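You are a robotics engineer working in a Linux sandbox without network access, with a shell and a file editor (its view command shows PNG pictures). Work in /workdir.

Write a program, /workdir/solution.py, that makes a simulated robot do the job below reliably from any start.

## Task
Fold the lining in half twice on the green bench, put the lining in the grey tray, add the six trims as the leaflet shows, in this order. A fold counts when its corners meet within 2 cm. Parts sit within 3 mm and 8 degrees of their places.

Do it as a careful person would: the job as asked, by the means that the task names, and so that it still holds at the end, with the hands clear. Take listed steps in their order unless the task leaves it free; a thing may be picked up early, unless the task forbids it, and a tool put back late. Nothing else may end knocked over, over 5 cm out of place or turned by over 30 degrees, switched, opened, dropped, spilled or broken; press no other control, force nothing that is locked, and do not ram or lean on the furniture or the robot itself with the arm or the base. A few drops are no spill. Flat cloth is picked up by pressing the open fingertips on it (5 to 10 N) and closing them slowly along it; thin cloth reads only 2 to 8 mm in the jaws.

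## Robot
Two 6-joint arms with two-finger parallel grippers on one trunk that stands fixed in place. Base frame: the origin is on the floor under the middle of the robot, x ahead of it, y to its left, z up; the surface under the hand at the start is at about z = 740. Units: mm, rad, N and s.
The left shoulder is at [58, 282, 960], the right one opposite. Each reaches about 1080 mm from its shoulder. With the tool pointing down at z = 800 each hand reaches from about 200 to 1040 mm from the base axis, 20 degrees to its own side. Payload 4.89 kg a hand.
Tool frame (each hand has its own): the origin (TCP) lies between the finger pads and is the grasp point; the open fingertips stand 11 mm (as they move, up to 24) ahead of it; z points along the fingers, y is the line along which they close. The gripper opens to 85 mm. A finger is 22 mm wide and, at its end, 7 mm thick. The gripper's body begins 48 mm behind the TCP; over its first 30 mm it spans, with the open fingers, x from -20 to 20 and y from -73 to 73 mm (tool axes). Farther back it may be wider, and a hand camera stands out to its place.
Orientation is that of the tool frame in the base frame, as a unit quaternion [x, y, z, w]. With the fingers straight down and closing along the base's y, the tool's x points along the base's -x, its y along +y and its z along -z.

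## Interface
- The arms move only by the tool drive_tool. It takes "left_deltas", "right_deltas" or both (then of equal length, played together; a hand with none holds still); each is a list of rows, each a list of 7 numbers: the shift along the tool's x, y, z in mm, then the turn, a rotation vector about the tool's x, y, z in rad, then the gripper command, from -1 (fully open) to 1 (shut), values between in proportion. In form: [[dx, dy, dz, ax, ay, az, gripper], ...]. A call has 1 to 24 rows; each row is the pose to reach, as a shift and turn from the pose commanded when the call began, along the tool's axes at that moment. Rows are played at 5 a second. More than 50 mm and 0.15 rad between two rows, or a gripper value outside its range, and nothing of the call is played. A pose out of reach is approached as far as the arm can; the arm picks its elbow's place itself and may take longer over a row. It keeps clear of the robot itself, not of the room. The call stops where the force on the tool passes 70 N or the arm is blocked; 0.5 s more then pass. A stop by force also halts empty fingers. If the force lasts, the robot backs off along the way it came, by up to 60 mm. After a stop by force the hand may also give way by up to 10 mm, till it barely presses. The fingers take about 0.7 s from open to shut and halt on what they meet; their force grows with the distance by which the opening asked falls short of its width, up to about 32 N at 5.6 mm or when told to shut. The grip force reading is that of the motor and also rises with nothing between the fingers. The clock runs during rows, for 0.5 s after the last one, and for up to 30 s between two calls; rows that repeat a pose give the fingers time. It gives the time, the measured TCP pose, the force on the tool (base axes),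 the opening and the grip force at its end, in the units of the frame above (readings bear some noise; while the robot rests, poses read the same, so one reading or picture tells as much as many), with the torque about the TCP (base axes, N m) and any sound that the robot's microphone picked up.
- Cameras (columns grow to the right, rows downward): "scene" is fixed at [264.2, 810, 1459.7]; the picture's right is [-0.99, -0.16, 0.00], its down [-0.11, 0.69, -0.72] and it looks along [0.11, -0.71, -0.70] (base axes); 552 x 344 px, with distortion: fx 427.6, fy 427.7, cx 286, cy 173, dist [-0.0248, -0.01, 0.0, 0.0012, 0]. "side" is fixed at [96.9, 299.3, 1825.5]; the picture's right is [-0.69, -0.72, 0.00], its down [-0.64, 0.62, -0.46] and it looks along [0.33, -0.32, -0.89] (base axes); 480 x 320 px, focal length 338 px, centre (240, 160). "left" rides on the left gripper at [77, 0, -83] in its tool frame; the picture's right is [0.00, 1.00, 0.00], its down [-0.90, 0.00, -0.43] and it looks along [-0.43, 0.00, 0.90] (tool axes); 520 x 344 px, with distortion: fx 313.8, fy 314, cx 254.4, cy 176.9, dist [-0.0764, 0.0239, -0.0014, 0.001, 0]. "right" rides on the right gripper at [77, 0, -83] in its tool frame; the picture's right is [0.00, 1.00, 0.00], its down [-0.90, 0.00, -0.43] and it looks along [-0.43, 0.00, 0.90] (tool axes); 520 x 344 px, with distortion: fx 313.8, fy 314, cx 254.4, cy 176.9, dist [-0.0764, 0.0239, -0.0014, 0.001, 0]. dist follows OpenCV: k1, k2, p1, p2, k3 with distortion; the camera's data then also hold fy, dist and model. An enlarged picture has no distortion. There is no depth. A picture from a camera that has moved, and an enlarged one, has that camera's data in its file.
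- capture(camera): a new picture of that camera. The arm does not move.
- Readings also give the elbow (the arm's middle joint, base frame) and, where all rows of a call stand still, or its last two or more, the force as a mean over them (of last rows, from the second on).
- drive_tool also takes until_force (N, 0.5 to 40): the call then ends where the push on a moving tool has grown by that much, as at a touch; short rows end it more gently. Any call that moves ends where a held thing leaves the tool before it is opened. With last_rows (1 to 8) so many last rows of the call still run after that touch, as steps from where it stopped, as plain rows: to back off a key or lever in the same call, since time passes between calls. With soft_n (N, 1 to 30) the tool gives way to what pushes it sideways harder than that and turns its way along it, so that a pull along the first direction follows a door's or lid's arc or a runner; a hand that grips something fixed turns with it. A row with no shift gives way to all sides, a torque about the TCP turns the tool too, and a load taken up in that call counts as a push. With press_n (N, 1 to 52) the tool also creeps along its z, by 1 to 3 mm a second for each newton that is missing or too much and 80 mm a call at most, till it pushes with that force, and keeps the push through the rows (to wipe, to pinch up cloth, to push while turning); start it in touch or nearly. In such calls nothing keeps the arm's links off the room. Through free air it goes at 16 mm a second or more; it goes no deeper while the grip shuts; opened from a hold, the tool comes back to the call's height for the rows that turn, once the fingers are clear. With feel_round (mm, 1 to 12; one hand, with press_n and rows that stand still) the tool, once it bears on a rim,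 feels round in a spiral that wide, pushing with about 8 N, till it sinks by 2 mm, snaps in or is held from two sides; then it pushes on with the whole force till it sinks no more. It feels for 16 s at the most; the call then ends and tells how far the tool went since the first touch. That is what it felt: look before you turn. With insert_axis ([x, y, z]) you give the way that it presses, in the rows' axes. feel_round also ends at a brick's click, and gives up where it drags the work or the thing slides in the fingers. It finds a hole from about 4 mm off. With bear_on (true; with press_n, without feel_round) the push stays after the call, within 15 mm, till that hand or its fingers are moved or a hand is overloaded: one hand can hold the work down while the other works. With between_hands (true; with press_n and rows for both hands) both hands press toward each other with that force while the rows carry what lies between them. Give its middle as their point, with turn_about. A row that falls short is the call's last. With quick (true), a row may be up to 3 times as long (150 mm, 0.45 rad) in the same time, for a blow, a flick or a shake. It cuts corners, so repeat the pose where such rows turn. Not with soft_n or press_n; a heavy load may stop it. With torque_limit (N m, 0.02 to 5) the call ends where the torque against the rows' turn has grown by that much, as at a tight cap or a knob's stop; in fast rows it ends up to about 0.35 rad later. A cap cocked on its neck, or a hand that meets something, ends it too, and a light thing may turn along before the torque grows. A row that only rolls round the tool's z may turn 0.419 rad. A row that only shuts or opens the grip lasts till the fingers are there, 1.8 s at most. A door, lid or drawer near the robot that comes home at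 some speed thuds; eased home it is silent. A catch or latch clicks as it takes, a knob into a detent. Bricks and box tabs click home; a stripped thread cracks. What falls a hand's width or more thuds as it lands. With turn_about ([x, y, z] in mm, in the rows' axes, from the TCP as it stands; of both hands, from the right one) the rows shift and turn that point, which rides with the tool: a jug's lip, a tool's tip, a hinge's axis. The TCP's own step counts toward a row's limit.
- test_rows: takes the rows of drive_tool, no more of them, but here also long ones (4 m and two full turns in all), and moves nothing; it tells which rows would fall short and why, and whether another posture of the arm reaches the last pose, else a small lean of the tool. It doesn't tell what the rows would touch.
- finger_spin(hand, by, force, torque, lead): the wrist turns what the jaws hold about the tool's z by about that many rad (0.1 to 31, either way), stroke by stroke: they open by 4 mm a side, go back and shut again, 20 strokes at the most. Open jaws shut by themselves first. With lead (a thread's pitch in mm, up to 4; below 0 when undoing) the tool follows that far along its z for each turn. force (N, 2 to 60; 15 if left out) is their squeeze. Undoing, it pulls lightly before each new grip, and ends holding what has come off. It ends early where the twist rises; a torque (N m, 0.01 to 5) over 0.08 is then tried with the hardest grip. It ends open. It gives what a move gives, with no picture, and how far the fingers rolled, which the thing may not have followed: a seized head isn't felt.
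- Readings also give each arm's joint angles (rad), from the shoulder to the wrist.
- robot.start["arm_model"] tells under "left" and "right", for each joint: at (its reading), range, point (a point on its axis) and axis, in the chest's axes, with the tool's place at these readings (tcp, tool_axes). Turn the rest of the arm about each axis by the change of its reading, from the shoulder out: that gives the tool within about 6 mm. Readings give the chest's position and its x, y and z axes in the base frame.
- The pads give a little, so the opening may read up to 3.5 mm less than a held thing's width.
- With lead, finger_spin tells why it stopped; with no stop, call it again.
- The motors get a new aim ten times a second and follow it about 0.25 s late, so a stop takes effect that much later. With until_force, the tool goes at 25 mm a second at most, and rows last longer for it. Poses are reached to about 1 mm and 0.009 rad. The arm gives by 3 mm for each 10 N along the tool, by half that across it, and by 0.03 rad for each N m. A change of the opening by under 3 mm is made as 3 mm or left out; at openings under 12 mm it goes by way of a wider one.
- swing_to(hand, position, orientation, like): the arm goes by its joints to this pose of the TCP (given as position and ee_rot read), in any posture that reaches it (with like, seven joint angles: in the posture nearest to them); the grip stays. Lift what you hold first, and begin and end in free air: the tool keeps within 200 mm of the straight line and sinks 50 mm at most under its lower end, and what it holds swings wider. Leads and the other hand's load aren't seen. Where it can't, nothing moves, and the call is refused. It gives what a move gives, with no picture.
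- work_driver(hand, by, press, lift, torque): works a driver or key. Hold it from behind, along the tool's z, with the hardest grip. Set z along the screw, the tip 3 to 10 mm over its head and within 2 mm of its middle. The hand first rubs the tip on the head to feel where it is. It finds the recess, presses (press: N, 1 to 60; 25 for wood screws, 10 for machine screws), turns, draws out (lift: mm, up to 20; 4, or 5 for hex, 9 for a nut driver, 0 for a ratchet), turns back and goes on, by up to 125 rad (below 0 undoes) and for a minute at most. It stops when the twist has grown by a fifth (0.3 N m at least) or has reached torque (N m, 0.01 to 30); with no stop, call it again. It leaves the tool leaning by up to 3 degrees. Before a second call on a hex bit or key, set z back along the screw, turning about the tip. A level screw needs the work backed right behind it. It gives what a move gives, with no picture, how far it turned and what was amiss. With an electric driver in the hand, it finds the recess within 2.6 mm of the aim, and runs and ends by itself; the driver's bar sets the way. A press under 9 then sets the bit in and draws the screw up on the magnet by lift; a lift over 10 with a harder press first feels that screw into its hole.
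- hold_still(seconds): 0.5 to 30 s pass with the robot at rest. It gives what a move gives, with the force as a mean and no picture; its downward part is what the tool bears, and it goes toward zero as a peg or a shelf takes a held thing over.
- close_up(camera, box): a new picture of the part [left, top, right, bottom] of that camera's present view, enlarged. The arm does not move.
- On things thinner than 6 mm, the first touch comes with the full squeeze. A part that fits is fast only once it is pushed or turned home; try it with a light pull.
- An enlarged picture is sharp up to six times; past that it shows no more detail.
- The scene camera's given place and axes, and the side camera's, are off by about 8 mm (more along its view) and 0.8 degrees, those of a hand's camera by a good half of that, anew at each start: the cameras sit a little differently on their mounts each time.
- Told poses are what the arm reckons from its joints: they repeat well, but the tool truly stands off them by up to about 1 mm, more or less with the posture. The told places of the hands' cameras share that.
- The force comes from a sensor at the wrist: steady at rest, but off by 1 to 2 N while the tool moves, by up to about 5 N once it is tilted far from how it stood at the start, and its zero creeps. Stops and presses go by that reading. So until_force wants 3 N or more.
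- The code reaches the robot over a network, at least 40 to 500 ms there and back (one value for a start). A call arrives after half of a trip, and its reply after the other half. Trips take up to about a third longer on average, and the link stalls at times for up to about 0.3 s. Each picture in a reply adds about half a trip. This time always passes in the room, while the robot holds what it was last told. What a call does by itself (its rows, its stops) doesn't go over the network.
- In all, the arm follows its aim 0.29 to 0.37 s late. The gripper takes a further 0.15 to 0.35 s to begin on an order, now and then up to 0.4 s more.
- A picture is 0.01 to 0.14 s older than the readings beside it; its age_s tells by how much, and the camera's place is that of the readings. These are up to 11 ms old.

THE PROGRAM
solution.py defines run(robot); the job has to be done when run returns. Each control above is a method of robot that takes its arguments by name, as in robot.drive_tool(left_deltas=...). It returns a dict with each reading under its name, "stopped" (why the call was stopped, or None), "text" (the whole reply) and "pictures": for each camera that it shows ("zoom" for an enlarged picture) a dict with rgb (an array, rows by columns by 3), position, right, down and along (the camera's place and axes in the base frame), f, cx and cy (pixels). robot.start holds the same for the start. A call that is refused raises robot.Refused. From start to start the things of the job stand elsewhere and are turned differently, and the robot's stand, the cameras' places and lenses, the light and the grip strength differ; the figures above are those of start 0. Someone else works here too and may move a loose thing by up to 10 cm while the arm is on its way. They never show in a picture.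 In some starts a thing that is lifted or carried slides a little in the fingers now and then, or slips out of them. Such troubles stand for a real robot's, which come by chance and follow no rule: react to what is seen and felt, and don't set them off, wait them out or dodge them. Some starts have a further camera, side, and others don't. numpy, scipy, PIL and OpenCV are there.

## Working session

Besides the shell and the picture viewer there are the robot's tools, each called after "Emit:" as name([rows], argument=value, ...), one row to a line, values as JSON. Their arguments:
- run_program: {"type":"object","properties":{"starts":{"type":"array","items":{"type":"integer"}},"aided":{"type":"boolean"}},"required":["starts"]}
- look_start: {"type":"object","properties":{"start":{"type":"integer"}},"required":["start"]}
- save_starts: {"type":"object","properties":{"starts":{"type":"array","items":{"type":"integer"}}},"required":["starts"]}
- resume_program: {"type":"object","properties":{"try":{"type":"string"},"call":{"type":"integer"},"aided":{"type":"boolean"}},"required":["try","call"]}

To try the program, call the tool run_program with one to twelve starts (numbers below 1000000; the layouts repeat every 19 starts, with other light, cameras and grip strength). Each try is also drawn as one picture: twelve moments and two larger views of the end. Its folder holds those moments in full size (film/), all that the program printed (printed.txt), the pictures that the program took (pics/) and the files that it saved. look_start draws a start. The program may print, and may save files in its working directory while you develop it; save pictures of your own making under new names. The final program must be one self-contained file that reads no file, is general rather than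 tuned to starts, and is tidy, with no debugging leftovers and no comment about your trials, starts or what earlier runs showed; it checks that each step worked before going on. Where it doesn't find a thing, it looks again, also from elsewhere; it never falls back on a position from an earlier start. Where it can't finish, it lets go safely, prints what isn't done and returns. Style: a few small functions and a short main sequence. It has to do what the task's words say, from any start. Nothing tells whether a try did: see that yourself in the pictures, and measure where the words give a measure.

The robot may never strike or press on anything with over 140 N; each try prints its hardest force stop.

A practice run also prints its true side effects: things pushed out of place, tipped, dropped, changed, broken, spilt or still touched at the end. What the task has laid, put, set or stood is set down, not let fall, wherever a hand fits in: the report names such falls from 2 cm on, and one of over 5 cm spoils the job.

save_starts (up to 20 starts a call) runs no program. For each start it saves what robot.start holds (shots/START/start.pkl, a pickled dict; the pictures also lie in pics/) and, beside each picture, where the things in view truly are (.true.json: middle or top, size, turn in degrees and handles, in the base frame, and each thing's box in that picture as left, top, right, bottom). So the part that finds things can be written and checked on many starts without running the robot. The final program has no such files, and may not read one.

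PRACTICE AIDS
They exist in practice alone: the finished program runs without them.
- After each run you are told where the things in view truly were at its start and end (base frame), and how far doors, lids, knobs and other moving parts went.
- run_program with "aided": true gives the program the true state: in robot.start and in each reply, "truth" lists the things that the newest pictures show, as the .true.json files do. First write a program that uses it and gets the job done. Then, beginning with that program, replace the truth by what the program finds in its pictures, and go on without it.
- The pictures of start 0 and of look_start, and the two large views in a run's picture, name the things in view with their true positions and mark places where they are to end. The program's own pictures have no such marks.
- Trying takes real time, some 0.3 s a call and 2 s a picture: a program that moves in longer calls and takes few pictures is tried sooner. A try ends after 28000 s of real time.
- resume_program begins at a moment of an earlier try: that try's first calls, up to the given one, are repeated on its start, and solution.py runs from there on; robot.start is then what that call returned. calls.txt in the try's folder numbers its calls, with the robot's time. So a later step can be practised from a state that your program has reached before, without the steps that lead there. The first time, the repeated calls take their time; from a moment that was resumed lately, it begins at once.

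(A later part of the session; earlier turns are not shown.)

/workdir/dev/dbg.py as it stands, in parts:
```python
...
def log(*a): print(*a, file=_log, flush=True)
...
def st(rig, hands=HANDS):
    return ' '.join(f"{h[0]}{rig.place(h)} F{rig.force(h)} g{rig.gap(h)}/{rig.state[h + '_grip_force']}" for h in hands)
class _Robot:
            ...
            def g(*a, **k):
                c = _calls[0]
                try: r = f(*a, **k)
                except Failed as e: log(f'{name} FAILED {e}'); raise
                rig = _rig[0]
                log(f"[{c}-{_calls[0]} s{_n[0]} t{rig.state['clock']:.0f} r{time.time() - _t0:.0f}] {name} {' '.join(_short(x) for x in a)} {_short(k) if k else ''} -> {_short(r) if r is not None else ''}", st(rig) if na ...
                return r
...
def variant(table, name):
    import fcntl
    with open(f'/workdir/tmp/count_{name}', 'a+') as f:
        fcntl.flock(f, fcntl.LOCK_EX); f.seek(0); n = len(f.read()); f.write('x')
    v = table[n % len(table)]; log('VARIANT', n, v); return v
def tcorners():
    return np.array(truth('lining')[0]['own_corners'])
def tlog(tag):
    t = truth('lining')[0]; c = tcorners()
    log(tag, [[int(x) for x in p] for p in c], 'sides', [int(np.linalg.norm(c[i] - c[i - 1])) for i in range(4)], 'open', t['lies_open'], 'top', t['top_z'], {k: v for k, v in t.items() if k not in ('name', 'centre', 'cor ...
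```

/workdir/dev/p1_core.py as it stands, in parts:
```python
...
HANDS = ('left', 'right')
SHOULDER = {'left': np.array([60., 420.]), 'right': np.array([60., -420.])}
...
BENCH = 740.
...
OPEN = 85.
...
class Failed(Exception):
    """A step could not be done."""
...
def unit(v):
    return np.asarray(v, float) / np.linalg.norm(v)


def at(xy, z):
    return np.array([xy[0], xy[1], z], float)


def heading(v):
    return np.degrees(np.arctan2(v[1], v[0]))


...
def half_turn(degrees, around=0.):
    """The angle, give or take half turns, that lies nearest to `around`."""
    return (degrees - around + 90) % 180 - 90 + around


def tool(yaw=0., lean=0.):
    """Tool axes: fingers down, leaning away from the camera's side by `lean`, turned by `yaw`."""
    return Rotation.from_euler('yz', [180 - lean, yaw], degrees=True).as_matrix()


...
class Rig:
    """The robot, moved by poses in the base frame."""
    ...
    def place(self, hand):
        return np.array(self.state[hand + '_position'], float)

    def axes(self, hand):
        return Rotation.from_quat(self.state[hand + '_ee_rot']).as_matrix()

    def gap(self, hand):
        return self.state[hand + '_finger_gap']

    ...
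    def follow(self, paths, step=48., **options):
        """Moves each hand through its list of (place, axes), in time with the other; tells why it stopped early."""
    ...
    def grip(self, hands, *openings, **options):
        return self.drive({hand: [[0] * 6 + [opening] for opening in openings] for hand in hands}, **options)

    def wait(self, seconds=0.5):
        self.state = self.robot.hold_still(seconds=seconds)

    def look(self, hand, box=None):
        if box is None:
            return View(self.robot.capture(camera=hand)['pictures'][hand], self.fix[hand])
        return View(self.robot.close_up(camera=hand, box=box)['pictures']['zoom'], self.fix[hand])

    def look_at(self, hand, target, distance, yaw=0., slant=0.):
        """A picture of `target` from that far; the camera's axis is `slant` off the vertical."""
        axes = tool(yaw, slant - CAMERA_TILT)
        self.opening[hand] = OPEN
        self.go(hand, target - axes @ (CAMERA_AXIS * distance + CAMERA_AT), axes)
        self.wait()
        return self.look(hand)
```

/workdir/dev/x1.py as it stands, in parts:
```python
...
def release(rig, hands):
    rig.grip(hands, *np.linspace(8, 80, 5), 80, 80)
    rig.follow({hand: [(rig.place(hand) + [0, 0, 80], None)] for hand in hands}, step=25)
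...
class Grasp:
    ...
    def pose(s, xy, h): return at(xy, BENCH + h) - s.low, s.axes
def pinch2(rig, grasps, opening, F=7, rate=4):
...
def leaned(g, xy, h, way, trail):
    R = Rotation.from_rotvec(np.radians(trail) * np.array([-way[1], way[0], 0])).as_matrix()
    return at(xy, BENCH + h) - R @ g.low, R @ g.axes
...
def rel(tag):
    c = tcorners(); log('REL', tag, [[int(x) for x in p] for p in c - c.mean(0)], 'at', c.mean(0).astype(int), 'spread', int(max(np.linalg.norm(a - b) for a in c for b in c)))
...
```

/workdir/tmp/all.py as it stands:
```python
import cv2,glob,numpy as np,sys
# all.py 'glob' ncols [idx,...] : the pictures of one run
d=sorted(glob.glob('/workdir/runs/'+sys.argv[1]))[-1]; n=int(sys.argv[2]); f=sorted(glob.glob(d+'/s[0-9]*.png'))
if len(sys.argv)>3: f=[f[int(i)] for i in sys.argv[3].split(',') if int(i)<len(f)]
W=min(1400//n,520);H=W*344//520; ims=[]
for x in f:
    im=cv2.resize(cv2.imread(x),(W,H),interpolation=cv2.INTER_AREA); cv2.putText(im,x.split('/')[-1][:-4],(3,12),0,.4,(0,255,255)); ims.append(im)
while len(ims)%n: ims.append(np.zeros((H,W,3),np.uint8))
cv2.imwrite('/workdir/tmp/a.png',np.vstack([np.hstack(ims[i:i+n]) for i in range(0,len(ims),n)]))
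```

View /workdir/tmp/a.png

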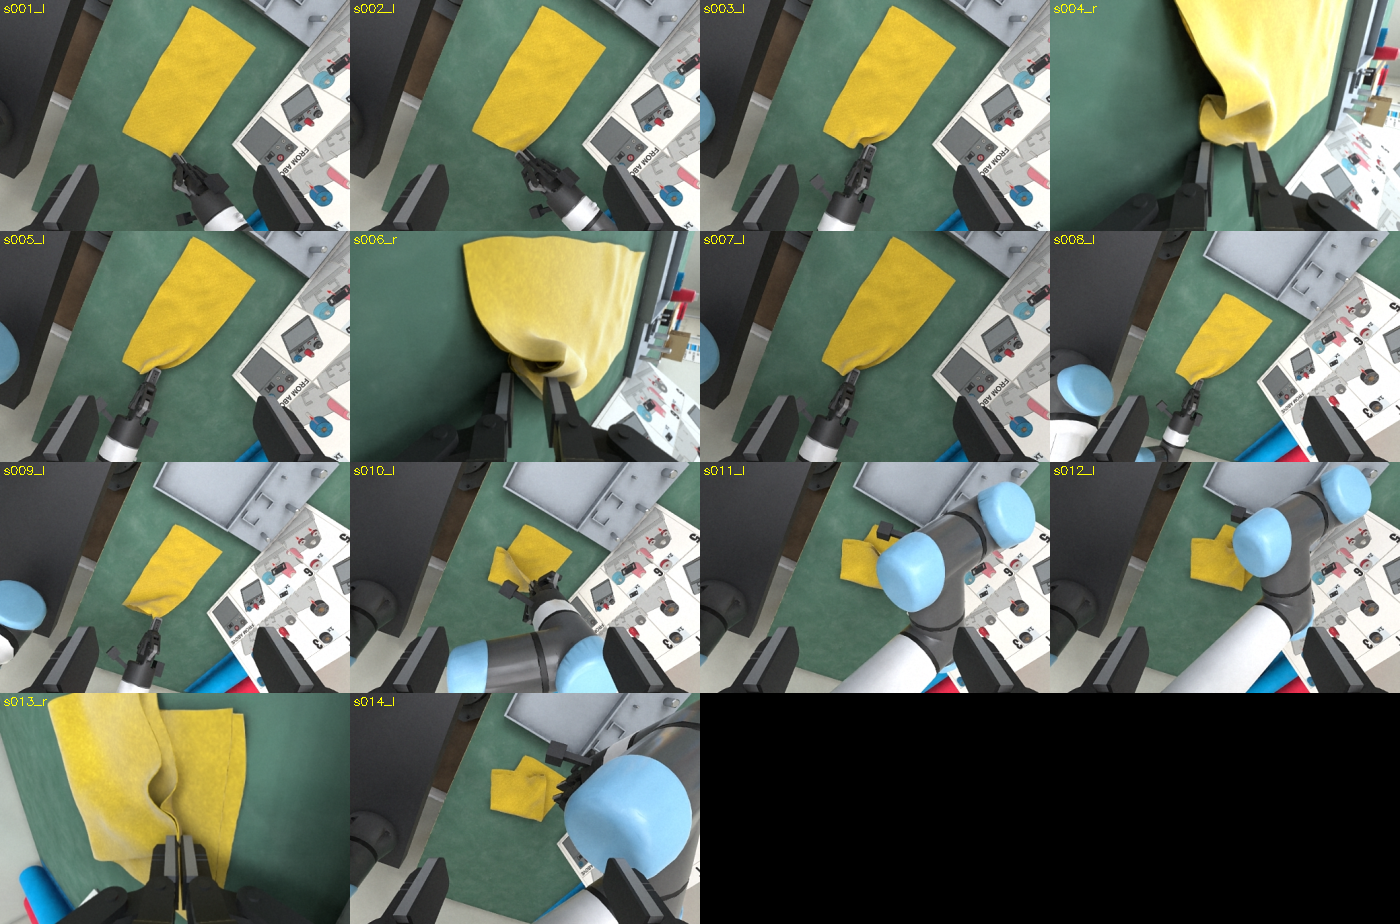

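```bash
cd /workdir; cat dev/e14.py dev/e15.py dev/e16.py | cut -c1-260; ls runs | sed 's/_.*//' | uniq -c | tr '\n' ' '
```

```text
TABLE = [dict(S=1, D=D, ins=i) for D, i in [(36, 8), (36, 15), (44, 8), (44, 15), (58, 12), (40, 12)]] + \
  [dict(S=0, e=e, way=w, trail=t, h1=h) for e, w, t, h in [(14, 1, 35, 22), (14, 1, 0, 30), (14, -1, 0, 12), (14, -1, 30, 22), (19, 1, 40, 12), (10, -1, 20, 30)]]
def run(robot):
    v = variant(TABLE, 'e14')
    rig = Rig(robot); park(rig, *HANDS)
    site = np.array([415., -164.])
    to_fold1(rig, site, mid=155)
    c = tcorners()[:, :2]; l, r = (c[1] + c[2]) / 2, (c[0] + c[3]) / 2
    log('REL F1 bottom-top', c[2] - c[1], c[3] - c[0])
    across = unit(l - r); way = np.array([across[1], -across[0]]); m = (l + r) / 2
    if v['S']:
        d = across; D = v['D']; op = D + 6 + abs((c[2] - c[1]) @ d) / 2
        G = {'right': edge_grasp(l - d * D + way * (v['ins'] + 3), -d, op, -way * 12), 'left': edge_grasp(l - d * D + way * 146, -d, op, way * 18)}
        rig.follow({h: [g.pose(g.xy, 300)] for h, g in G.items()})
        if not pinch2(rig, G, op): release(rig, G); return
        rig.look('right', [130, 90, 390, 262])
        def find(line):
            c = tcorners()[:, :2]; off = (c[0] + c[3]) / 2 + way * (v['ins'] + 3) - line['right']
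            log('off', off)
            return {h: p + off for h, p in line.items()}
        sfold(rig, G, {h: g.held - d * 80 - way * 45 for h, g in G.items()}, d, D, find, k=10 + D - 36)
    else:
        G = {'right': Grasp(m + way * (v['e'] + 3), across, -way * 12), 'left': Grasp(m + way * 145, across, way * 18)}
        rig.follow({h: [g.pose(g.xy, 300)] for h, g in G.items()})
        if not pinch2(rig, G, 43): release(rig, G); return
        rig.look('right', [130, 90, 390, 262])
        globals()['tlog'] = rel
        drape(rig, G, {h: g.xy + across * (60 if v['way'] > 0 else -110) - way * 30 for h, g in G.items()}, across * v['way'], 134, drag=90, first=.5, peek=True, trail=v['trail'], h1=v['h1'] - v['trail'] / 5)
        rig.look('right')
    L = find_lining(rig, site); rel('FOLD2')
    rig.look('right', [150, 20, 370, 200])

TABLE = [dict(direct=d, D=D, tilt=t, hs=hs, F=F) for d, D, t, hs, F in
  [(0, 40, 0, 5, 7), (0, 40, -1.5, 9, 7), (0, 44, 0, 13, 10), (0, 44, -1.5, 7, 10), (1, 40, 0, 5, 7), (1, 40, -1.5, 9, 7), (1, 36, 0, 13, 10), (1, 36, -1.5, 7, 10)]]
def run(robot):
    v = variant(TABLE, 'e15')
    rig = Rig(robot); park(rig, *HANDS)
    site = np.array([425., -164.])
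    L = to_strip(rig, site, v['direct'], np.array([400., -50.]))
    c = tcorners()[:, :2]; o = c[np.argsort(c[:, 0])]; near, far = o[:2].mean(0), o[2:].mean(0)
    d = unit(near - far); side = np.array([d[1], -d[0]]); D = v['D']; op = D + 6 + abs((o[2] - o[3]) @ d) / 2
    corner = far + side * abs((o[2] - o[3]) @ side) / 2
    G = {'right': tilt(edge_grasp(corner + d * D + side * 13, d, op, yaw0=90), v['tilt']), 'left': edge_grasp(corner + d * D + side * 146, d, op, side * 28, yaw0=90)}
    rig.follow({h: [g.pose(g.xy, 300)] for h, g in G.items()})
    rig.opening.update({hand: op for hand in G})
    rig.follow({hand: [g.pose(g.xy, 130), g.pose(g.xy, 8)] for hand, g in G.items()})
    rig.grip(G, *[op] * 6, press_n=v['F']); log('REL press', op, rig.place('right'), rig.state['right_ft_torque'], rig.force('right'))
    ops = [*np.linspace(op, 0, 12)[1:], 0, 0, 0]; lag = [op] + ops[:-1]
    rig.drive({h: [[*(g.axes.T @ at(g.close, 0)) * (op - l) / 2, 0, 0, 0, o] for o, l in zip(ops, lag)] for h, g in G.items()}, press_n=v['F'])
    rig.grip(G, 0, 0); log('REL gaps', rig.gap('left'), rig.gap('right'))
    span = np.linalg.norm(near - far)
    P = lambda h, u, z: reachable(h, *G[h].pose(G[h].held + d * (u - D), z))
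    rig.follow({h: [P(h, D + 5, 45)] for h in G}, step=12)
    rig.look('right', [100, 70, 420, 282]); tlog('UP')
    rig.follow({h: [P(h, 120, 85), P(h, 200, 75), P(h, span - 70, 35), P(h, span - D + 4, 12)] for h in G}, step=12)
    rig.look('right', [100, 70, 420, 282]); rel('DOWN')
    ops = [15, 30, 45, 60, 60, 60]; lag = [0] + ops[:-1]
    rig.drive({h: [[*(rig.axes(h).T @ at(d, 0)) * l * .35, 0, 0, 0, o] for o, l in zip(ops, lag)] for h in G})
    rig.look('right', [100, 70, 420, 282]); rel('OPEN')
    u = span - D + 25
    rig.follow({h: [P(h, u, v['hs'] - 5), P(h, u + 60, v['hs'] - 5)] for h in G}, step=6)
    rig.look('right', [100, 70, 420, 282]); rel('SWEPT')
    rig.follow({h: [(rig.place(h) + [0, 0, 80], None), (rig.place(h) + [100, 0, 200], None)] for h in G}, step=25)
    L = find_lining(rig, site - [80, 0]); rel('FOLD2')
    rig.look('right', [150, 20, 370, 200])

import itertools, random
ALL = [dict(F=F, e=e, lean=l, op=op, pl=0) for F in (7, 16, 30) for e, l in ((13, 0), (8, 15), (-2, 0), (30, 0)) for op in (42, 66)] + \
      [dict(F=7, e=e, lean=0, op=42, pl=pl) for e in (3, 10) for pl in (1, 2, 3)]
random.seed(1); SEQ = []
for _ in range(3): a = ALL[:]; random.shuffle(a); SEQ += a
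TABLE = [SEQ[i::12][:7] for i in range(12)]
def lens():
    c = tcorners(); return np.array([np.linalg.norm(c[0] - c[1]), np.linalg.norm(c[2] - c[3])])
def run(robot):
    vs = variant(TABLE, 'e16')
    rig = Rig(robot); park(rig, *HANDS)
    site = np.array([415., -164.])
    to_fold1(rig, site, mid=155)
    H = 'right'
    c = tcorners()[:, :2]
    g = Grasp(c[0] + [-40, 60], [0, 1]); rig.opening[H] = 42
    for name, xy in (('bench', c[0] + [-40, 60]), ('two', c[0] + [80, 60])):
        rig.follow({H: [g.pose(xy, 100), g.pose(xy, 8)]})
        zs = []
        for F in (3, 7, 16, 30):
            rig.grip([H], *[42] * 10, press_n=F); zs.append((F, rig.place(H)[2], rig.force(H)[2]))
        log('Z', name, [(a, float(b), float(c_)) for a, b, c_ in zs])
        if name == 'bench': z0 = zs[0][1]
        rig.follow({H: [g.pose(xy, 60)]})
    for v, row in zip(vs, (7, 3, 11, 5, 9, 7, 3)):
        c = tcorners()[:, :2]; l, r = (c[1] + c[2]) / 2, (c[0] + c[3]) / 2
        across = unit(l - r); way = np.array([across[1], -across[0]])
        k = row / 14; top, bot = c[0] + (c[1] - c[0]) * k, c[3] + (c[2] - c[3]) * k
        m = bot; short = (bot - top) @ way
        g = Grasp(m + way * v['e'], across, -way * v['lean']); op = v['op']
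        l0 = lens(); rig.opening[H] = op
        if v['pl']:
            out = g.xy - way * 40
            rig.follow({H: [g.pose(out, 60), (at(out, z0 + 8), None), (at(out, z0 + v['pl']), None)]}, step=20)
            rig.follow({H: [(at(g.xy, z0 + v['pl']), None)]}, step=5)
        else:
            rig.follow({H: [g.pose(g.xy, 60), g.pose(g.xy, 8)]})
        rig.grip([H], *[op] * 7, press_n=v['F'])
        rig.grip([H], *np.linspace(op, 0, op // 4 + 1)[1:], 0, 0, 0, press_n=v['F']); rig.grip([H], 0, 0)
        rig.look(H, [130, 90, 390, 262]); l1 = lens(); gap = rig.gap(H)
        rig.follow({H: [g.pose(g.xy, 35)]}, step=15)
        rig.look(H, [130, 90, 390, 262]); l2 = lens()
        log('TRIAL', v, 'row', row, f'short {short:.0f}', 'len', l0.astype(int), 'shut', (l0 - l1).astype(int), 'up', (l0 - l2).astype(int), 'gap', gap)
        rig.follow({H: [g.pose(g.xy, 4)]}, step=15)
        rig.grip([H], 0, 0, 0, press_n=6)
        rig.grip([H], *np.linspace(5, 85, 16), 85, 85, press_n=6)
        rig.follow({H: [g.pose(g.xy, 60)]}); rig.look(H)
      1 002       1 003       4 004       4 005       7 006       3 007       1 008       4 009       8 010       6 011       6 012       1 013       1 014       1 015       8 016      12 017       8 018      12 019       8 020      12 021      12 022      12 023      12 024       1 025       1 026       1 027       1 028       1 029       1 030       1 031       1 032       1 033       1 034       1 035       1 036       1 037       1 038      12 039       1 040       1 041       1 042       1 043       1 044       1 045 
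```

```bash
cd /workdir; ls runs | grep -E '^01[5-7]' | tr '\n' ' '; for d in runs/017*; do echo $d; grep -E "VARIANT|REL (press|gaps|DOWN|OPEN|SWEPT|FOLD2)|^UP" $d/log.txt | cut -c1-130; done | head -70
```

```text
015_start0 016_start0 016_start114 016_start133 016_start19 016_start38 016_start57 016_start76 016_start95 017_start0 017_start114 017_start133 017_start152 017_start171 017_start19 017_start190 017_start209 017_start38 017_start57 017_start76 017_start95 runs/017_start0
VARIANT 3 {'e': 25, 'mid': 85, 'F': 7, 'rate': 4, 'sp': 44, 'f1': 148, 'skew': 0}
runs/017_start114
VARIANT 10 {'e': 25, 'mid': 55, 'F': 7, 'rate': 4, 'sp': 58, 'f1': 151, 'skew': 0}
REL DOWN [[8, 2, 1], [-25, 27, -1], [-8, -7, -1], [24, -21, 1]] spread 70
REL FOLD2 [[8, 1, 1], [-25, 27, -1], [-8, -7, -1], [24, -21, 0]] spread 70
runs/017_start133
VARIANT 8 {'e': 25, 'mid': 66, 'F': 7, 'rate': 11, 'sp': 72, 'f1': 151, 'skew': 0}
REL DOWN [[-3, 5, 0], [-11, 12, 0], [17, -22, 0], [-2, 4, 0]] spread 45
REL FOLD2 [[-3, 5, 0], [-11, 12, 0], [17, -22, 0], [-2, 4, 0]] spread 45
runs/017_start152
VARIANT 5 {'e': 33, 'mid': 66, 'F': 7, 'rate': 4, 'sp': 72, 'f1': 148, 'skew': -2}
REL DOWN [[18, -13, 0], [-17, 29, -1], [-10, -2, -1], [8, -13, 3]] spread 56
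REL FOLD2 [[18, -13, 0], [-17, 29, -1], [-10, -3, -1], [9, -13, 2]] spread 54
runs/017_start171
VARIANT 4 {'e': 25, 'mid': 44, 'F': 7, 'rate': 4, 'sp': 58, 'f1': 148, 'skew': 2}
REL DOWN [[8, 2, 1], [-8, 7, -1], [-17, 1, -1], [17, -12, 0]] spread 37
REL FOLD2 [[8, 1, 1], [-8, 8, -1], [-17, 2, -1], [17, -11, 0]] spread 37
runs/017_start19
VARIANT 7 {'e': 25, 'mid': 66, 'F': 11, 'rate': 4, 'sp': 58, 'f1': 151, 'skew': -4}
REL DOWN [[-12, 5, 0], [-7, 23, 0], [6, -11, 0], [13, -16, 1]] spread 45
REL FOLD2 [[-12, 4, 0], [-7, 23, 0], [7, -12, 0], [13, -16, 1]] spread 45
runs/017_start190
VARIANT 0 {'e': 15, 'mid': 66, 'F': 7, 'rate': 4, 'sp': 44, 'f1': 151, 'skew': 0}
REL DOWN [[-5, 9, 0], [-2, 8, -1], [-2, 0, -1], [9, -18, 1]] spread 31
REL FOLD2 [[-5, 8, 0], [-2, 9, -1], [-1, 0, -1], [9, -17, 2]] spread 30
runs/017_start209
VARIANT 2 {'e': 15, 'mid': 85, 'F': 7, 'rate': 4, 'sp': 72, 'f1': 151, 'skew': -2}
runs/017_start38
VARIANT 1 {'e': 25, 'mid': 66, 'F': 7, 'rate': 4, 'sp': 58, 'f1': 151, 'skew': 2}
REL DOWN [[-34, 19, -1], [-16, 13, -1], [21, -13, -1], [29, -19, 4]] spread 74
REL FOLD2 [[-33, 20, -1], [-15, 13, -1], [21, -13, -1], [28, -20, 4]] spread 74
runs/017_start57
VARIANT 11 {'e': 25, 'mid': 75, 'F': 7, 'rate': 4, 'sp': 44, 'f1': 151, 'skew': 0}
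REL DOWN [[-31, -39, 0], [84, 82, -1], [-32, 6, 0], [-21, -50, 1]] spread 169
REL FOLD2 [[-29, -40, 0], [82, 84, -1], [-32, 6, 0], [-21, -50, 1]] spread 170
runs/017_start76
VARIANT 9 {'e': 25, 'mid': 44, 'F': 7, 'rate': 11, 'sp': 44, 'f1': 148, 'skew': 0}
runs/017_start95
VARIANT 6 {'e': 25, 'mid': 66, 'F': 4, 'rate': 4, 'sp': 44, 'f1': 151, 'skew': 4}
REL DOWN [[-9, 9, 0], [6, 3, 0], [-1, -2, 0], [3, -10, 0]] spread 23
REL FOLD2 [[-9, 8, 0], [6, 3, 0], [-1, -2, 0], [3, -9, 0]] spread 22
```

```bash
cd /workdir; for d in $(grep -l "'direct'" runs/*/log.txt); do echo $d; grep -E "VARIANT|REL (press|gaps|DOWN|SWEPT|FOLD2)|^UP" $d | cut -c1-120; done | head -50; for d in $(grep -l "'S': 1" runs/*/log.txt); do echo $d; grep -E "VARIANT|^HANG|FOLD2" $d | cut -c1-120; done
```

```text
runs/020_start0/log.txt
VARIANT 6 {'direct': 1, 'D': 36, 'tilt': 0, 'hs': 13, 'F': 10}
REL press 45.961580468514896 [ 547.7 -166.4  762.2] [-0.04, 0.3, 0.05] [-1.2 -1.  10.7]
REL gaps 8.4 4.1
UP [[247, -186, 741], [253, -182, 741], [516, -180, 781], [522, -189, 782]] sides [278, 7, 266, 10] open 0.43 top 799.0 
REL DOWN [[-22, -3, -6], [-16, 2, -6], [16, 5, 5], [22, -4, 7]] at [ 264 -184  747] spread 45
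REL SWEPT [[-4, -2, -7], [2, 2, -7], [4, 4, 6], [-2, -4, 7]] at [ 245 -183  748] spread 18
REL FOLD2 [[-5, -2, -8], [1, 2, -8], [5, 4, 7], [-1, -4, 8]] at [ 246 -183  749] spread 20
runs/020_start114/log.txt
VARIANT 5 {'direct': 1, 'D': 40, 'tilt': -1.5, 'hs': 9, 'F': 7}
runs/020_start133/log.txt
VARIANT 7 {'direct': 1, 'D': 36, 'tilt': -1.5, 'hs': 7, 'F': 10}
runs/020_start19/log.txt
VARIANT 4 {'direct': 1, 'D': 40, 'tilt': 0, 'hs': 5, 'F': 7}
runs/020_start38/log.txt
VARIANT 0 {'direct': 0, 'D': 40, 'tilt': 0, 'hs': 5, 'F': 7}
REL press 47.245285842734994 [ 537.7 -139.1  763.2] [-0.07, 0.19, 0.06] [-0.8 -0.8  8.9]
REL gaps 0.0 3.0
UP [[248, -183, 741], [518, -162, 774], [510, -180, 785], [251, -187, 741]] sides [5, 272, 22, 262] open 0.44 top 801.0 
REL DOWN [[-21, 2, -5], [24, 9, -1], [16, -8, 11], [-19, -3, -5]] at [ 266 -184  746] spread 46
REL SWEPT [[-3, 2, -7], [18, 10, 13], [-14, -9, 2], [-1, -3, -7]] at [ 235 -184  748] spread 40
REL FOLD2 [[-2, 2, -8], [16, 9, 16], [-14, -9, 0], [0, -3, -8]] at [ 234 -184  749] spread 39
runs/020_start57/log.txt
VARIANT 2 {'direct': 0, 'D': 44, 'tilt': 0, 'hs': 13, 'F': 10}
REL press 50.963911364083415 [ 540.1 -165.7  761.9] [-0.03, 0.42, 0.02] [-0.5 -0.8 11. ]
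REL gaps 2.0 8.2
UP [[248, -185, 744], [512, -178, 777], [510, -189, 793], [251, -191, 742]] sides [7, 266, 19, 263] open 0.42 top 807.0 
REL DOWN [[-22, 0, -6], [23, 9, -3], [18, -2, 16], [-19, -7, -7]] at [ 271 -189  749] spread 45
REL SWEPT [[0, 3, -5], [10, 8, 8], [-11, -5, 1], [2, -6, -5]] at [ 249 -192  746] spread 26
REL FOLD2 [[-2, 2, -6], [14, 8, 11], [-13, -5, 0], [0, -6, -6]] at [ 251 -191  747] spread 33
runs/020_start76/log.txt
VARIANT 3 {'direct': 0, 'D': 44, 'tilt': -1.5, 'hs': 7, 'F': 10}
REL press 54.40537285679504 [ 534.9 -143.2  760.1] [0.02, 0.17, -0.03] [-0.8 -1.5 14. ]
REL gaps 0.0 11.2
UP [[243, -180, 741], [541, -189, 741], [522, -180, 783], [248, -188, 741]] sides [9, 298, 46, 277] open 0.48 top 800.0 
REL DOWN [[-81, 10, -7], [181, -10, 7], [-19, -2, 6], [-79, 3, -7]] at [ 323 -190  748] spread 264
REL SWEPT [[-65, 11, -2], [196, -11, 2], [-67, -5, 2], [-63, 4, -2]] at [ 304 -191  743] spread 264
REL FOLD2 [[-66, 11, -1], [196, -11, 2], [-66, -3, 1], [-63, 4, -1]] at [ 305 -191  742] spread 264
runs/020_start95/log.txt
VARIANT 1 {'direct': 0, 'D': 40, 'tilt': -1.5, 'hs': 9, 'F': 7}
REL press 47.99193625905955 [ 541.9 -168.2  761.8] [-0.09, 0.3, 0.07] [0.4 0.1 9.2]
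REL gaps 2.9 2.4
UP [[248, -183, 743], [553, -159, 745], [511, -184, 784], [261, -193, 742]] sides [16, 305, 62, 253] open 0.46 top 800.0
REL DOWN [[-40, -18, -8], [76, 68, 13], [-7, -20, 2], [-28, -28, -8]] at [ 288 -166  750] spread 147
REL SWEPT [[-31, -20, -8], [84, 70, 10], [-32, -18, 7], [-19, -31, -9]] at [ 279 -164  750] spread 148
REL FOLD2 [[-33, -20, -8], [83, 70, 9], [-29, -18, 8], [-21, -31, -9]] at [ 281 -164  750] spread 148
runs/019_start0/log.txt
VARIANT 4 {'S': 1, 'D': 58, 'ins': 12}
HANG [[338, -44, 751], [317, -33, 1015], [351, -31, 960], [423, -68, 741]] sides [88, 265, 64, 233] open 0.09 top 1040.0
REL FOLD2 [[-69, -5, 0], [-12, 30, 0], [61, -70, 0], [19, 44, 0]] at [ 394 -136  741] spread 146
runs/019_start114/log.txt
VARIANT 2 {'S': 1, 'D': 44, 'ins': 8}
HANG [[340, -45, 751], [318, -24, 1036], [320, -33, 1028], [359, -41, 743]] sides [21, 286, 12, 287] open 0.07 top 1053.
REL FOLD2 [[-20, -20, 0], [0, 8, 5], [5, 2, -2], [15, 8, -3]] at [339 -80 744] spread 46
runs/019_start133/log.txt
VARIANT 1 {'S': 1, 'D': 36, 'ins': 15}
HANG [[307, -23, 753], [318, -16, 1060], [424, -40, 909], [430, -12, 741]] sides [124, 307, 186, 170] open 0.15 top 1060
REL FOLD2 [[-123, -13, -7], [-14, 40, -7], [28, -77, 13], [109, 50, 1]] at [422 -83 748] spread 240
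runs/019_start171/log.txt
VARIANT 3 {'S': 1, 'D': 44, 'ins': 15}
HANG [[296, -51, 751], [317, -26, 1037], [321, -35, 1032], [316, -47, 743]] sides [21, 287, 11, 289] open 0.06 top 1049.
REL FOLD2 [[-14, -4, -5], [-2, -1, 7], [4, -4, 3], [11, 9, -5]] at [314 -62 746] spread 29
runs/019_start190/log.txt
VARIANT 0 {'S': 1, 'D': 36, 'ins': 8}
HANG [[315, -27, 754], [315, -19, 1039], [413, 26, 959], [420, -35, 741]] sides [106, 285, 134, 226] open 0.09 top 1054.
REL FOLD2 [[-86, 5, 0], [-21, 34, -2], [70, -71, 2], [36, 32, 0]] at [390 -97 744] spread 174
runs/019_start209/log.txt
VARIANT 5 {'S': 1, 'D': 40, 'ins': 12}
HANG [[328, -43, 756], [333, -32, 1063], [324, -31, 1032], [346, -37, 746]] sides [21, 307, 32, 286] open 0.06 top 1063.
REL FOLD2 [[-16, -16, -3], [5, 9, 11], [7, 6, -3], [4, 1, -3]] at [344 -73 744] spread 37
```

```bash
cd /workdir
cat runs/039_start152/calls.txt | sed -n 12,36p | tr '\n' ';'; cat runs/039_start152/log.txt | head -8 | cut -c1-200
cat > dev/x6.py <<'E'
def tipped(tip, axes): return np.asarray(tip, float) - axes[:, 2] * 24, axes
def tip_of(rig, h): return rig.place(h) + rig.axes(h)[:, 2] * 24
def Rax(axis, deg): return Rotation.from_rotvec(unit(axis) * np.radians(deg)).as_matrix()
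X, Y, Z = np.eye(3)
def let_go(rig, hand, back=45, op=20):
    rig.grip([hand], 8, 14, op, op, op)
    rig.follow({hand: [(rig.place(hand) - rig.axes(hand)[:, 2] * back, None)]}, step=8)
    rig.follow({hand: [(rig.place(hand) + [0, 0, 100], None)]})
def fold1n(rig, v):
    c = tcorners()[:, :2]
    across = unit(c[1] - c[0]); G = {}
    for h, n, f, s in (('left', c[1], c[2], -1), ('right', c[0], c[3], 1)):
        d = unit(f - n); G[h] = Grasp(n + d * 155 + across * s * 13, d, yaw0=60 * s)
    rig.follow({h: [g.pose(g.xy, 300)] for h, g in G.items()})
    if not pinch2(rig, G, 42): release(rig, HANDS); raise Failed('pinch')
    way = np.array([-across[1], across[0]]); mid = (G['left'].xy + G['right'].xy) / 2
    ends = {h: g.xy + [v['xe'] - mid[0], 0] for h, g in G.items()}
    S = {h: ends[h] - way * 180 for h in G}; trail = v['trail']
    rig.follow({h: [g.pose(g.xy, 155), g.pose(S[h], 155)] for h, g in G.items()}, step=15)
    rig.wait(1.5)
    rig.follow({h: [leaned(g, S[h] + way * 9, 130, way, trail[h] * .2), leaned(g, ends[h] - way * 45, 30, way, trail[h]), leaned(g, ends[h], v['h1'] + trail[h] / 8, way, trail[h])] for h, g in G.items()}, step=15)
    rig.look('right'); tlog('DOWN')
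def swap(rig, v):
    M = tip_of(rig, 'left'); A = rig.axes('left'); yaw = half_turn(heading(A[:, 1]) - 90, 90)
    rig.grip(HANDS, 8, 14, 24, 24, 24)
    rig.follow({h: [(rig.place(h) - rig.axes(h)[:, 2] * 45, None)] for h in HANDS}, step=8)
    rig.opening['right'] = v['op1']
    rig.follow({h: [(rig.place(h) + [0, 0, 100], None)] for h in HANDS})
    rig.look_at('left', np.array([400., -30, 745]), 300, yaw=-90, slant=50); tlog('F1')
    rig.follow({'right': [tipped(at(M, BENCH + 80), tool(yaw)), tipped(at(M, BENCH + 30), tool(yaw))]})
    rig.follow({'right': [tipped(at(M, BENCH + v['h2']), tool(yaw))]}, step=8)
    rig.look('left')
    rig.grip(['right'], *np.linspace(v['op1'], 0, 8)[1:], 0, 0, 0); rig.look('left'); tlog('REGRASP'); log(st(rig))
E
cat > dev/e31.py <<'E'
TABLE = [dict(xe=370, trail=dict(left=0, right=10), h1=8, op1=44, h2=5)]
def run(robot):
    rig = Rig(robot); rig.opening.update({h: rig.gap(h) for h in HANDS})
    v = variant(TABLE, 'e31')
    fold1n(rig, v); swap(rig, v)
    M = tip_of(rig, 'right')
    for dx, dy, z, lean in ((5, -8, 50, 20), (15, -18, 80, 25), (30, -30, 105, 25), (45, -45, 125, 25)):
        rig.follow({'right': [tipped([M[0] + dx, M[1] + dy, BENCH + z], Rax(Y, -lean) @ tool(90))]}, step=10)
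        rig.wait(); rig.look('left'); tlog(f'{tip_of(rig, "right")}')
E
dev/mk x1 x2 x3 x6 e31; cat dev/e25.py
```

```text
12 29.1 s drive_tool;13 31.2 s hold_still;14 36.7 s drive_tool;15 38.5 s drive_tool;16 42.0 s drive_tool;17 43.6 s drive_tool;18 45.3 s drive_tool;19 47.2 s drive_tool;20 50.5 s drive_tool;21 53.7 s drive_tool;22 54.7 s hold_still;23 54.8 s capture;24 58.5 s drive_tool;25 60.6 s drive_tool;26 62.5 s drive_tool;27 73.3 s drive_tool;28 74.4 s drive_tool;29 77.3 s drive_tool;30 79.5 s drive_tool;31 81.6 s hold_still;32 81.6 s capture;33 81.7 s capture;34 86.1 s drive_tool;35 86.2 s capture;36 88.8 s drive_tool;VARIANT 3 {'h': 55, 'op': 78, 'hr': 7, 'comb': 14, 'trail': 0, 'sweep': 7}
yaws {'left': np.float64(-89.99999999999999), 'right': np.float64(90.0)} {'left': np.float64(-7.009737700601562), 'right': np.float64(90.08769241292418)}
    !call 11 drive_tool [('until_force', 3)] stopped=stopped in row 13 (left hand): the force on the tool changed by as much as  []
width 293.3 l[ 319.8  -15.5 1064.2] F[ 0.1 -2.6  0.2] g2.1/24.3 r[ 319.7 -312.8 1064.4] F[0.5 3.  0.1] g2.1/22.5
laid l[530.7 -18.  775.4] F[-0.1 -1.  -0.1] g2.1/24.6 r[ 530.3 -311.   775.5] F[0.  0.9 0.3] g2.1/22.8
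LAID [[248, -324, 741], [247, -19, 741], [553, -10, 741], [551, -322, 744]] sides [303, 305, 306, 312] open 0.97 top 754.0 {}
[24-28 s2 t74 r147] pinch2  {'left': "Grasp{'xy': '[402.  -27.4]', 'close': '[1. 0.]', 'shift': '0.0', 'low': '[ -0.   0. -25.]'}", 'right': "Grasp{'xy': '[ 403. -310.]', 'close': '[1. 0.]', 'shift': 
REL HANG [[2, -156, 0], [-3, 152, -3], [0, 158, 2], [1, -153, 1]] at [ 299 -168  755] spread 315
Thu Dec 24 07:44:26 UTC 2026
TABLE = [dict(h=h, op=op, hr=7, comb=c, trail=t, sweep=s) for h, op in ((55, 78), (42, 78)) for c in (0, 14) for t, s in ((0, 7), (30, 0), (30, 9))]
def run(robot):
    v = variant(TABLE, 'e25')
    rig = Rig(robot); park(rig, *HANDS)
    site = np.array([415., -164.])
    laid(rig, site)
    L = fold1(rig, site, dict(trail=35, sweep=0), end=80)
    L = fold2(rig, v, L)
    transfer(rig, v, L, np.array([360., 170]))
```

Emit:
resume_program(try="039_start152", call=23, aided=true)

```text
start 152: the program ran to its end; ended at 120 s after 32 calls; force stops 0; side effects: lining is still touched; picture: runs/046_start152/film.png
truly, at the start (base frame, mm): lining middle [407.0, -355.0, 753.0], its own corners [[380.0, -401.0, 741.0], [317.0, -346.0, 741.0], [361.0, -203.0, 741.0], [522.0, -417.0, 741.0]], 38% lying open; green bench top [620.0, 125.0, 740.0], turned 90.0 degrees; grey tray top [360.0, 170.0, 746.0], turned -90.0 degrees; small webbing roll middle [540.0, 433.0, 761.0], turned -9.0 degrees; small thread cone middle [466.0, 446.0, 788.0], turned -84.0 degrees; zip tape roll middle [418.0, 368.0, 764.0], turned -84.0 degrees; wound bobbin middle [406.0, 421.0, 755.0], turned 35.0 degrees; wound bobbin middle [357.0, 361.0, 755.0], turned -50.0 degrees; strap buckle middle [247.0, 392.0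, 755.0], turned 75.0 degrees; tray leaflet middle [690.0, -10.0, 873.0], turned -90.0 degrees; trims board middle [400.0, 401.0, 747.0], turned -84.0 degrees; grey tray middle [420.0, 170.0, 774.0], turned -90.0 degrees
truly, at the end (base frame, mm): lining middle [440.0, -177.0, 767.0], its own corners [[507.0, -324.0, 741.0], [454.0, -24.0, 741.0], [455.0, -23.0, 741.0], [509.0, -322.0, 743.0]], 38% lying open; green bench top [620.0, 125.0, 740.0], turned 90.0 degrees; grey tray top [360.0, 170.0, 746.0], turned -90.0 degrees; small webbing roll middle [540.0, 433.0, 761.0], turned -9.0 degrees; small thread cone middle [466.0, 446.0, 788.0], turned -84.0 degrees; zip tape roll middle [418.0, 368.0, 764.0], turned -84.0 degrees; wound bobbin middle [406.0, 421.0, 755.0], turned 35.0 degrees; wound bobbin middle [357.0, 361.0, 755.0], turned -50.0 degrees; strap buckle middle [247.0, 392.0, 755.0], turned 75.0 degrees; grey tray middle [420.0, 170.0, 774.0], turned -90.0 degrees; tray leaflet middle [690.0, -10.0, 873.0], turned -90.0 degrees; trims board middle [400.0, 401.0, 747.0], turned -84.0 degrees
```

```bash
cd /workdir; cat runs/046*/log.txt | grep -v -E "VARIANT|pinch2" | cut -c1-230; python3 tmp/all.py '046*' 4
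```

```text
DOWN [[507, -325, 741], [506, -14, 741], [508, -10, 741], [509, -323, 743]] sides [3, 311, 4, 313] open 0.5 top 764.0 {}
F1 [[507, -325, 741], [506, -14, 741], [508, -10, 741], [509, -323, 743]] sides [3, 311, 4, 313] open 0.52 top 754.0 {}
REGRASP [[507, -325, 741], [506, -14, 741], [508, -10, 741], [509, -323, 743]] sides [3, 311, 4, 313] open 0.51 top 757.0 {}
l[401.   94.3 894.5] F[-0.3 -0.4  0.3] g85.2/0.0 r[369.6 -27.8 769.3] F[0.  0.2 0.5] g2.1/35.4
[374.5 -35.8 789.9] [[507, -325, 741], [501, -13, 741], [503, -9, 741], [509, -323, 743]] sides [3, 312, 4, 314] open 0.48 top 800.0 {}
[384.6 -46.  819.6] [[507, -324, 741], [490, -12, 741], [492, -8, 741], [509, -322, 743]] sides [3, 312, 4, 314] open 0.45 top 830.0 {}
[400.2 -57.9 845.1] [[507, -324, 741], [475, -13, 741], [480, -10, 741], [509, -322, 743]] sides [3, 312, 5, 313] open 0.42 top 855.0 {}
[414.  -72.7 864.7] [[507, -324, 741], [454, -24, 741], [455, -23, 741], [509, -322, 743]] sides [3, 304, 1, 303] open 0.38 top 875.0 {}
```

View /workdir/tmp/a.png

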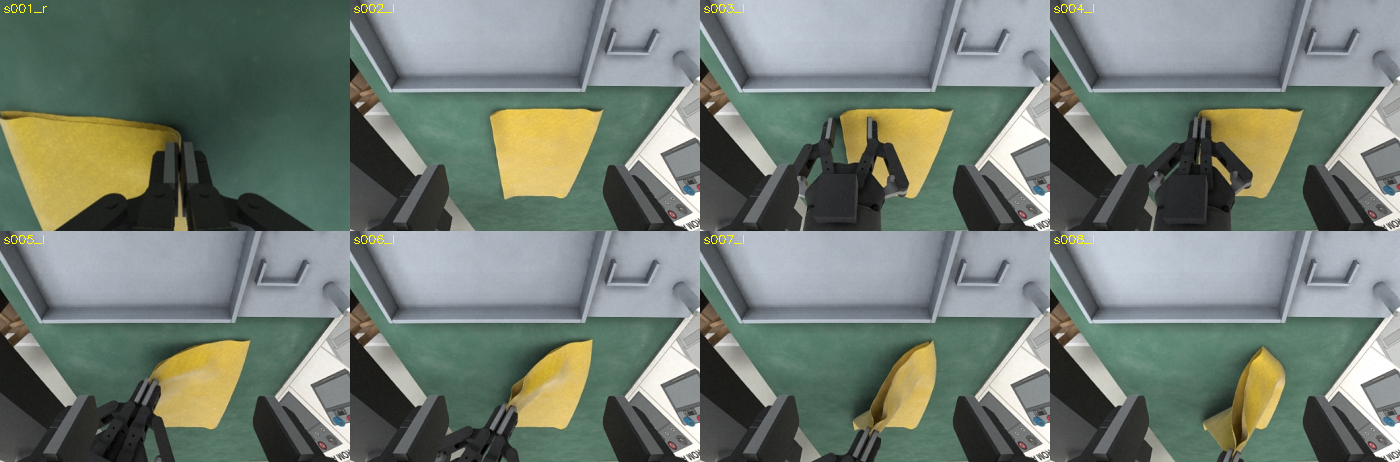

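```bash
cd /workdir; sed -n 34,48p runs/046*/calls.txt | tr '\n' ';'
cat >> dev/x6.py <<'E'
def arm(hand, place, axes):
    s = 1 if hand == 'right' else -1
    W = place - 242 * axes[:, 2]; d = W[:2] - SHOULDER[hand]
    psi = np.arctan2(d[1], d[0]) - s * np.arcsin(134 / np.linalg.norm(d))
    n = s * np.array([-np.sin(psi), np.cos(psi), 0]); u = -s * unit(np.cross(n, axes[:, 2]))
    w1 = W - 100 * u - 127 * n
    return W, w1, np.linalg.norm(w1 - at(SHOULDER[hand], 960)), np.degrees(np.arccos(n @ axes[:, 2]))
def ramp_grasp(rig, v):
    M = tip_of(rig, 'right'); k = v['h'] / 105
    rig.opening['left'] = v['op']
    rig.follow({'left': [(np.array([480., 110, 920]), Rax(X, -35) @ tool(0))]})
    rig.follow({'right': [tipped([M[0] + 30 * k * k * j * j, M[1] - 30 * k * k * j * j, BENCH + v['h'] * j], Rax(Y, -25 * j) @ tool(90)) for j in (.5, 1)]}, step=10)
    rig.wait(); rig.look('left'); c = tcorners(); P = (c[1] + c[2]) / 2; M = tip_of(rig, 'right') + [0, 13, 0]
    e = unit(P - M); inward = unit(np.cross(e, Z)); n = np.cross(e, inward); b = np.radians(v['beta'])
    z = inward * np.cos(b) + n * np.sin(b); A = np.array([-e, np.cross(z, -e), z]).T
    tip = P - e * v['s'] + z * v['depth'] + n * v['sag']
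    up = A[:, 1] * np.sign(A[2, 1]); low = tip[2] - (v['op'] / 2 + 7) * up[2] - 11 * abs(e[2]) - BENCH
    if low < 2: tip = tip + up * (2 - low) / up[2]
    log('P', P, 'M', M, 'e', e, 'z', z, 'low', low, arm('left', *tipped(tip, A)))
    slide = unit(inward + z * v.get('mix', 0))
    rig.follow({'left': [tipped(tip - slide * 35 + Z * 50, A), tipped(tip - slide * 35, A)]}, step=20); rig.look('left')
    rig.follow({'left': [tipped(tip, A)]}, step=6); rig.look('left'); rig.look('right')
    rig.grip(['left'], *np.linspace(v['op'], 0, 6)[1:], 0, 0, 0)
    rig.look('left'); c = tcorners(); tip = tip_of(rig, 'left')
    log('HELD', (c[1] - tip) @ A, (c[2] - tip) @ A, st(rig))
    h = ((c[1] + c[2]) / 2 - tip) @ A
    return abs(h[0]), v['depth'], np.linalg.norm(tip - tip_of(rig, 'right'))
def pair(v, xy, z, phi, a, w):
    """xy: left tip"""
    return {'left': tipped(at(xy, BENCH + z), Rax(Y, v['ll']) @ Rax(X, a - 90) @ tool(0)), 'right': tipped(at(xy - np.array([w, 0]), BENCH + z + 3), Rax(Y, -v['lr']) @ tool(90 - phi))}
def run_through(rig, stages, step=12):
    return rig.follow({h: [s[h] for s in stages] for h in HANDS}, step=step)
def swing(rig, goal, n=5):
    A0 = {h: rig.axes(h) for h in HANDS}; t0 = {h: tip_of(rig, h) for h in HANDS}
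    t1 = {h: goal[h][0] + goal[h][1][:, 2] * 24 for h in HANDS}
    e0, e1 = t0['left'] - t0['right'], t1['left'] - t1['right']; out = []
    for k in np.linspace(0, 1, n + 1)[1:]:
        r = t0['right'] + (t1['right'] - t0['right']) * k
        e = unit(e0 + (e1 - e0) * k) * (np.linalg.norm(e0) * (1 - k) + np.linalg.norm(e1) * k)
        mix = lambda a, b: a @ Rotation.from_rotvec(Rotation.from_matrix(a.T @ b).as_rotvec() * k).as_matrix()
        out.append({'left': tipped(r + e, mix(A0['left'], goal['left'][1])), 'right': tipped(r, mix(A0['right'], goal['right'][1]))})
    return out
def fold_over(rig, v, held):
    s, depth, w = held; w = min(w, 140 - s + 4); c = tcorners(); x = (c[0, 0] + c[3, 0]) / 2 - s
    P = lambda xy, z, phi, a: pair(v, np.array(xy), z, phi, a, w)
    run_through(rig, swing(rig, P([x, -70], 105, 55, 60)))
    rig.look('left'); tlog('LEVEL')
    run_through(rig, [P([x, v['ye'] + 170], 150, 70, 75), P([x, v['ye'] + 150], 185, 85, 88)])
    rig.wait(1); rig.look('left'); tlog('DRAG')
    c = tcorners(); Q = (c[0] + c[3])[:2] / 2; T = Q + [-s, depth]
    run_through(rig, [P(T + [0, 135], 140, 100, 95), P(T + [0, 70], 100, 135, 105), P(T + [0, 15], 45, 170, v['a1']), P(T, v['h3'], 180, v['a1'])])
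    rig.look('right'); rig.look('left'); rel('DOWN'); log(st(rig))
    rig.grip(HANDS, 8, 14, 20, 20, 20)
    rig.follow({h: [(rig.place(h) - rig.axes(h)[:, 2] * 20 + d, None), (rig.place(h) - rig.axes(h)[:, 2] * 45 + d * 2, None)] for h, d in (('left', -Y * 8), ('right', -X * 5))}, step=6)
    rig.follow({h: [(rig.place(h) + [0, 0, 100], None)] for h in HANDS})
    rig.follow({'right': [(np.array([400., -450, 1050]), tool())]})
    rig.look_at('left', at(Q + [-75, 75], BENCH), 280); rel('FOLD2'); tlog('end')
E
cat > dev/e32.py <<'E'
B = dict(h=95, op=28, beta=42, s=38, depth=22, sag=0, ll=10, lr=25, ye=-200, a1=115, h3=14)
TABLE = [B, dict(B, h=115, s=32)]
def run(robot):
    rig = Rig(robot); rig.opening.update(left=OPEN, right=0)
    v = variant(TABLE, 'e32')
    fold_over(rig, v, ramp_grasp(rig, v))
E
dev/mk x1 x2 x3 x6 e32
```

```text
34 95.8 s drive_tool;35 97.2 s drive_tool;36 99.4 s drive_tool;37 100.5 s hold_still;38 100.7 s capture;39 103.2 s drive_tool;40 104.8 s drive_tool;41 104.8 s capture;42 109.2 s drive_tool;43 109.3 s capture;44 111.3 s drive_tool;45 112.3 s hold_still;46 112.4 s capture;47 114.0 s drive_tool;48 115.0 s hold_still;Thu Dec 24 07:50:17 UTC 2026
```

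Emit:
resume_program(try="046_start152", call=43, aided=true)

```text
start 152: the program ran to its end; ended at 147 s after 26 calls; force stops 1, the hardest at 95 N; side effects: none; picture: runs/047_start152/film.png
truly, at the start (base frame, mm): lining middle [407.0, -355.0, 753.0], its own corners [[380.0, -401.0, 741.0], [317.0, -346.0, 741.0], [361.0, -203.0, 741.0], [522.0, -417.0, 741.0]], 38% lying open; green bench top [620.0, 125.0, 740.0], turned 90.0 degrees; grey tray top [360.0, 170.0, 746.0], turned -90.0 degrees; small webbing roll middle [540.0, 433.0, 761.0], turned -9.0 degrees; small thread cone middle [466.0, 446.0, 788.0], turned -84.0 degrees; zip tape roll middle [418.0, 368.0, 764.0], turned -84.0 degrees; wound bobbin middle [406.0, 421.0, 755.0], turned 35.0 degrees; wound bobbin middle [357.0, 361.0, 755.0], turned -50.0 degrees; strap buckle middle [247.0, 392.0, 755.0], turned 75.0 degrees; tray leaflet middle [690.0, -10.0, 873.0], turned -90.0 degrees; trims board middle [400.0, 401.0, 747.0], turned -84.0 degrees; grey tray middle [420.0, 170.0, 774.0], turned -90.0 degrees
truly, at the end (base frame, mm): lining middle [359.0, -144.0, 744.0], its own corners [[451.0, -221.0, 741.0], [448.0, -146.0, 741.0], [421.0, -127.0, 743.0], [452.0, -218.0, 743.0]], 30% lying open; green bench top [620.0, 125.0, 740.0], turned 90.0 degrees; grey tray top [381.0, 124.0, 746.0], turned -89.0 degrees; small webbing roll middle [540.0, 433.0, 761.0], turned -9.0 degrees; small thread cone middle [466.0, 446.0, 788.0], turned -84.0 degrees; zip tape roll middle [418.0, 368.0, 764.0], turned -84.0 degrees; wound bobbin middle [406.0, 421.0, 755.0], turned 35.0 degrees; wound bobbin middle [357.0, 361.0, 755.0], turned -50.0 degrees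; strap buckle middle [247.0, 392.0, 755.0], turned 75.0 degrees; grey tray middle [441.0, 125.0, 774.0], turned -89.0 degrees; tray leaflet middle [705.0, -14.0, 873.0], turned -90.0 degrees
```

```bash
cd /workdir; d=$(ls -d runs/* | tail -1); echo $d; cat $d/log.txt | grep -v -E "pinch2" | cut -c1-260; python3 tmp/all.py "$(basename $d)" 4
```

```text
runs/047_start152
VARIANT 0 {'h': 95, 'op': 28, 'beta': 42, 's': 38, 'depth': 22, 'sag': 0, 'll': 10, 'lr': 25, 'ye': -200, 'a1': 115, 'h3': 14}
P [486.  -11.5 741. ] M [393.9 -39.5 834.8] e [ 0.7  0.2 -0.7] z [-0.2 -0.8 -0.5] low -1.8713211879835399 (array([521.3, 183.7, 888.3]), array([450.7, 328.8, 898.2]), np.float64(405.97209218448074), np.float64(28.78367902141026))
HELD [-34.4  11.9 -15.3] [-34.    7.2 -15.8] l[465.4 -18.7 775.7] F[-6.2  5.5 42.6] g0.0/28.9 r[383.1 -52.5 856.8] F[ 0.2  1.8 -0.2] g2.1/35.9
LEVEL [[508, -310, 741], [438, -5, 741], [440, -6, 741], [509, -307, 743]] sides [3, 312, 2, 308] open 0.42 top 863.0 {}
DRAG [[452, -223, 741], [439, -10, 802], [437, -14, 805], [453, -221, 743]] sides [3, 221, 5, 216] open 0.28 top 945.0 {}
    !call 17 drive_tool [] stopped=None ["right hand out of reach, approached as far as the arm can: row 22 (row 22: the arm would meet the robot's body; short by 10.0 mm and 0.052 rad)", "right hand out of reach, approached as far as the arm can: row 22 (row 
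REL DOWN [[8, -42, -1], [5, 31, -1], [-22, 51, 1], [9, -39, 1]] at [ 443 -178  742] spread 98
l[ 423.7 -200.3  796.1] F[ 0.1 -0.9  0.9] g0.0/29.5 r[ 310.2 -184.3  807.9] F[0.4 2.1 0.5] g2.1/36.2
    !call 21 drive_tool [] stopped=None ["right hand out of reach, approached as far as the arm can: row 2 (row 2: the arm would meet the robot's body; short by 6.0 mm and 0.0 rad)", "right hand out of reach, approached as far as the arm can: row 2 (row 2: the
    !call 23 drive_tool [] stopped=stopped in row 6 (left hand): the force on the tool passed its limit at 95  []
REL FOLD2 [[8, -43, -1], [5, 32, -1], [-22, 51, 1], [9, -40, 1]] at [ 443 -178  742] spread 98
end [[451, -221, 741], [448, -146, 741], [421, -127, 743], [452, -218, 743]] sides [3, 75, 33, 96] open 0.3 top 761.0 {}
```

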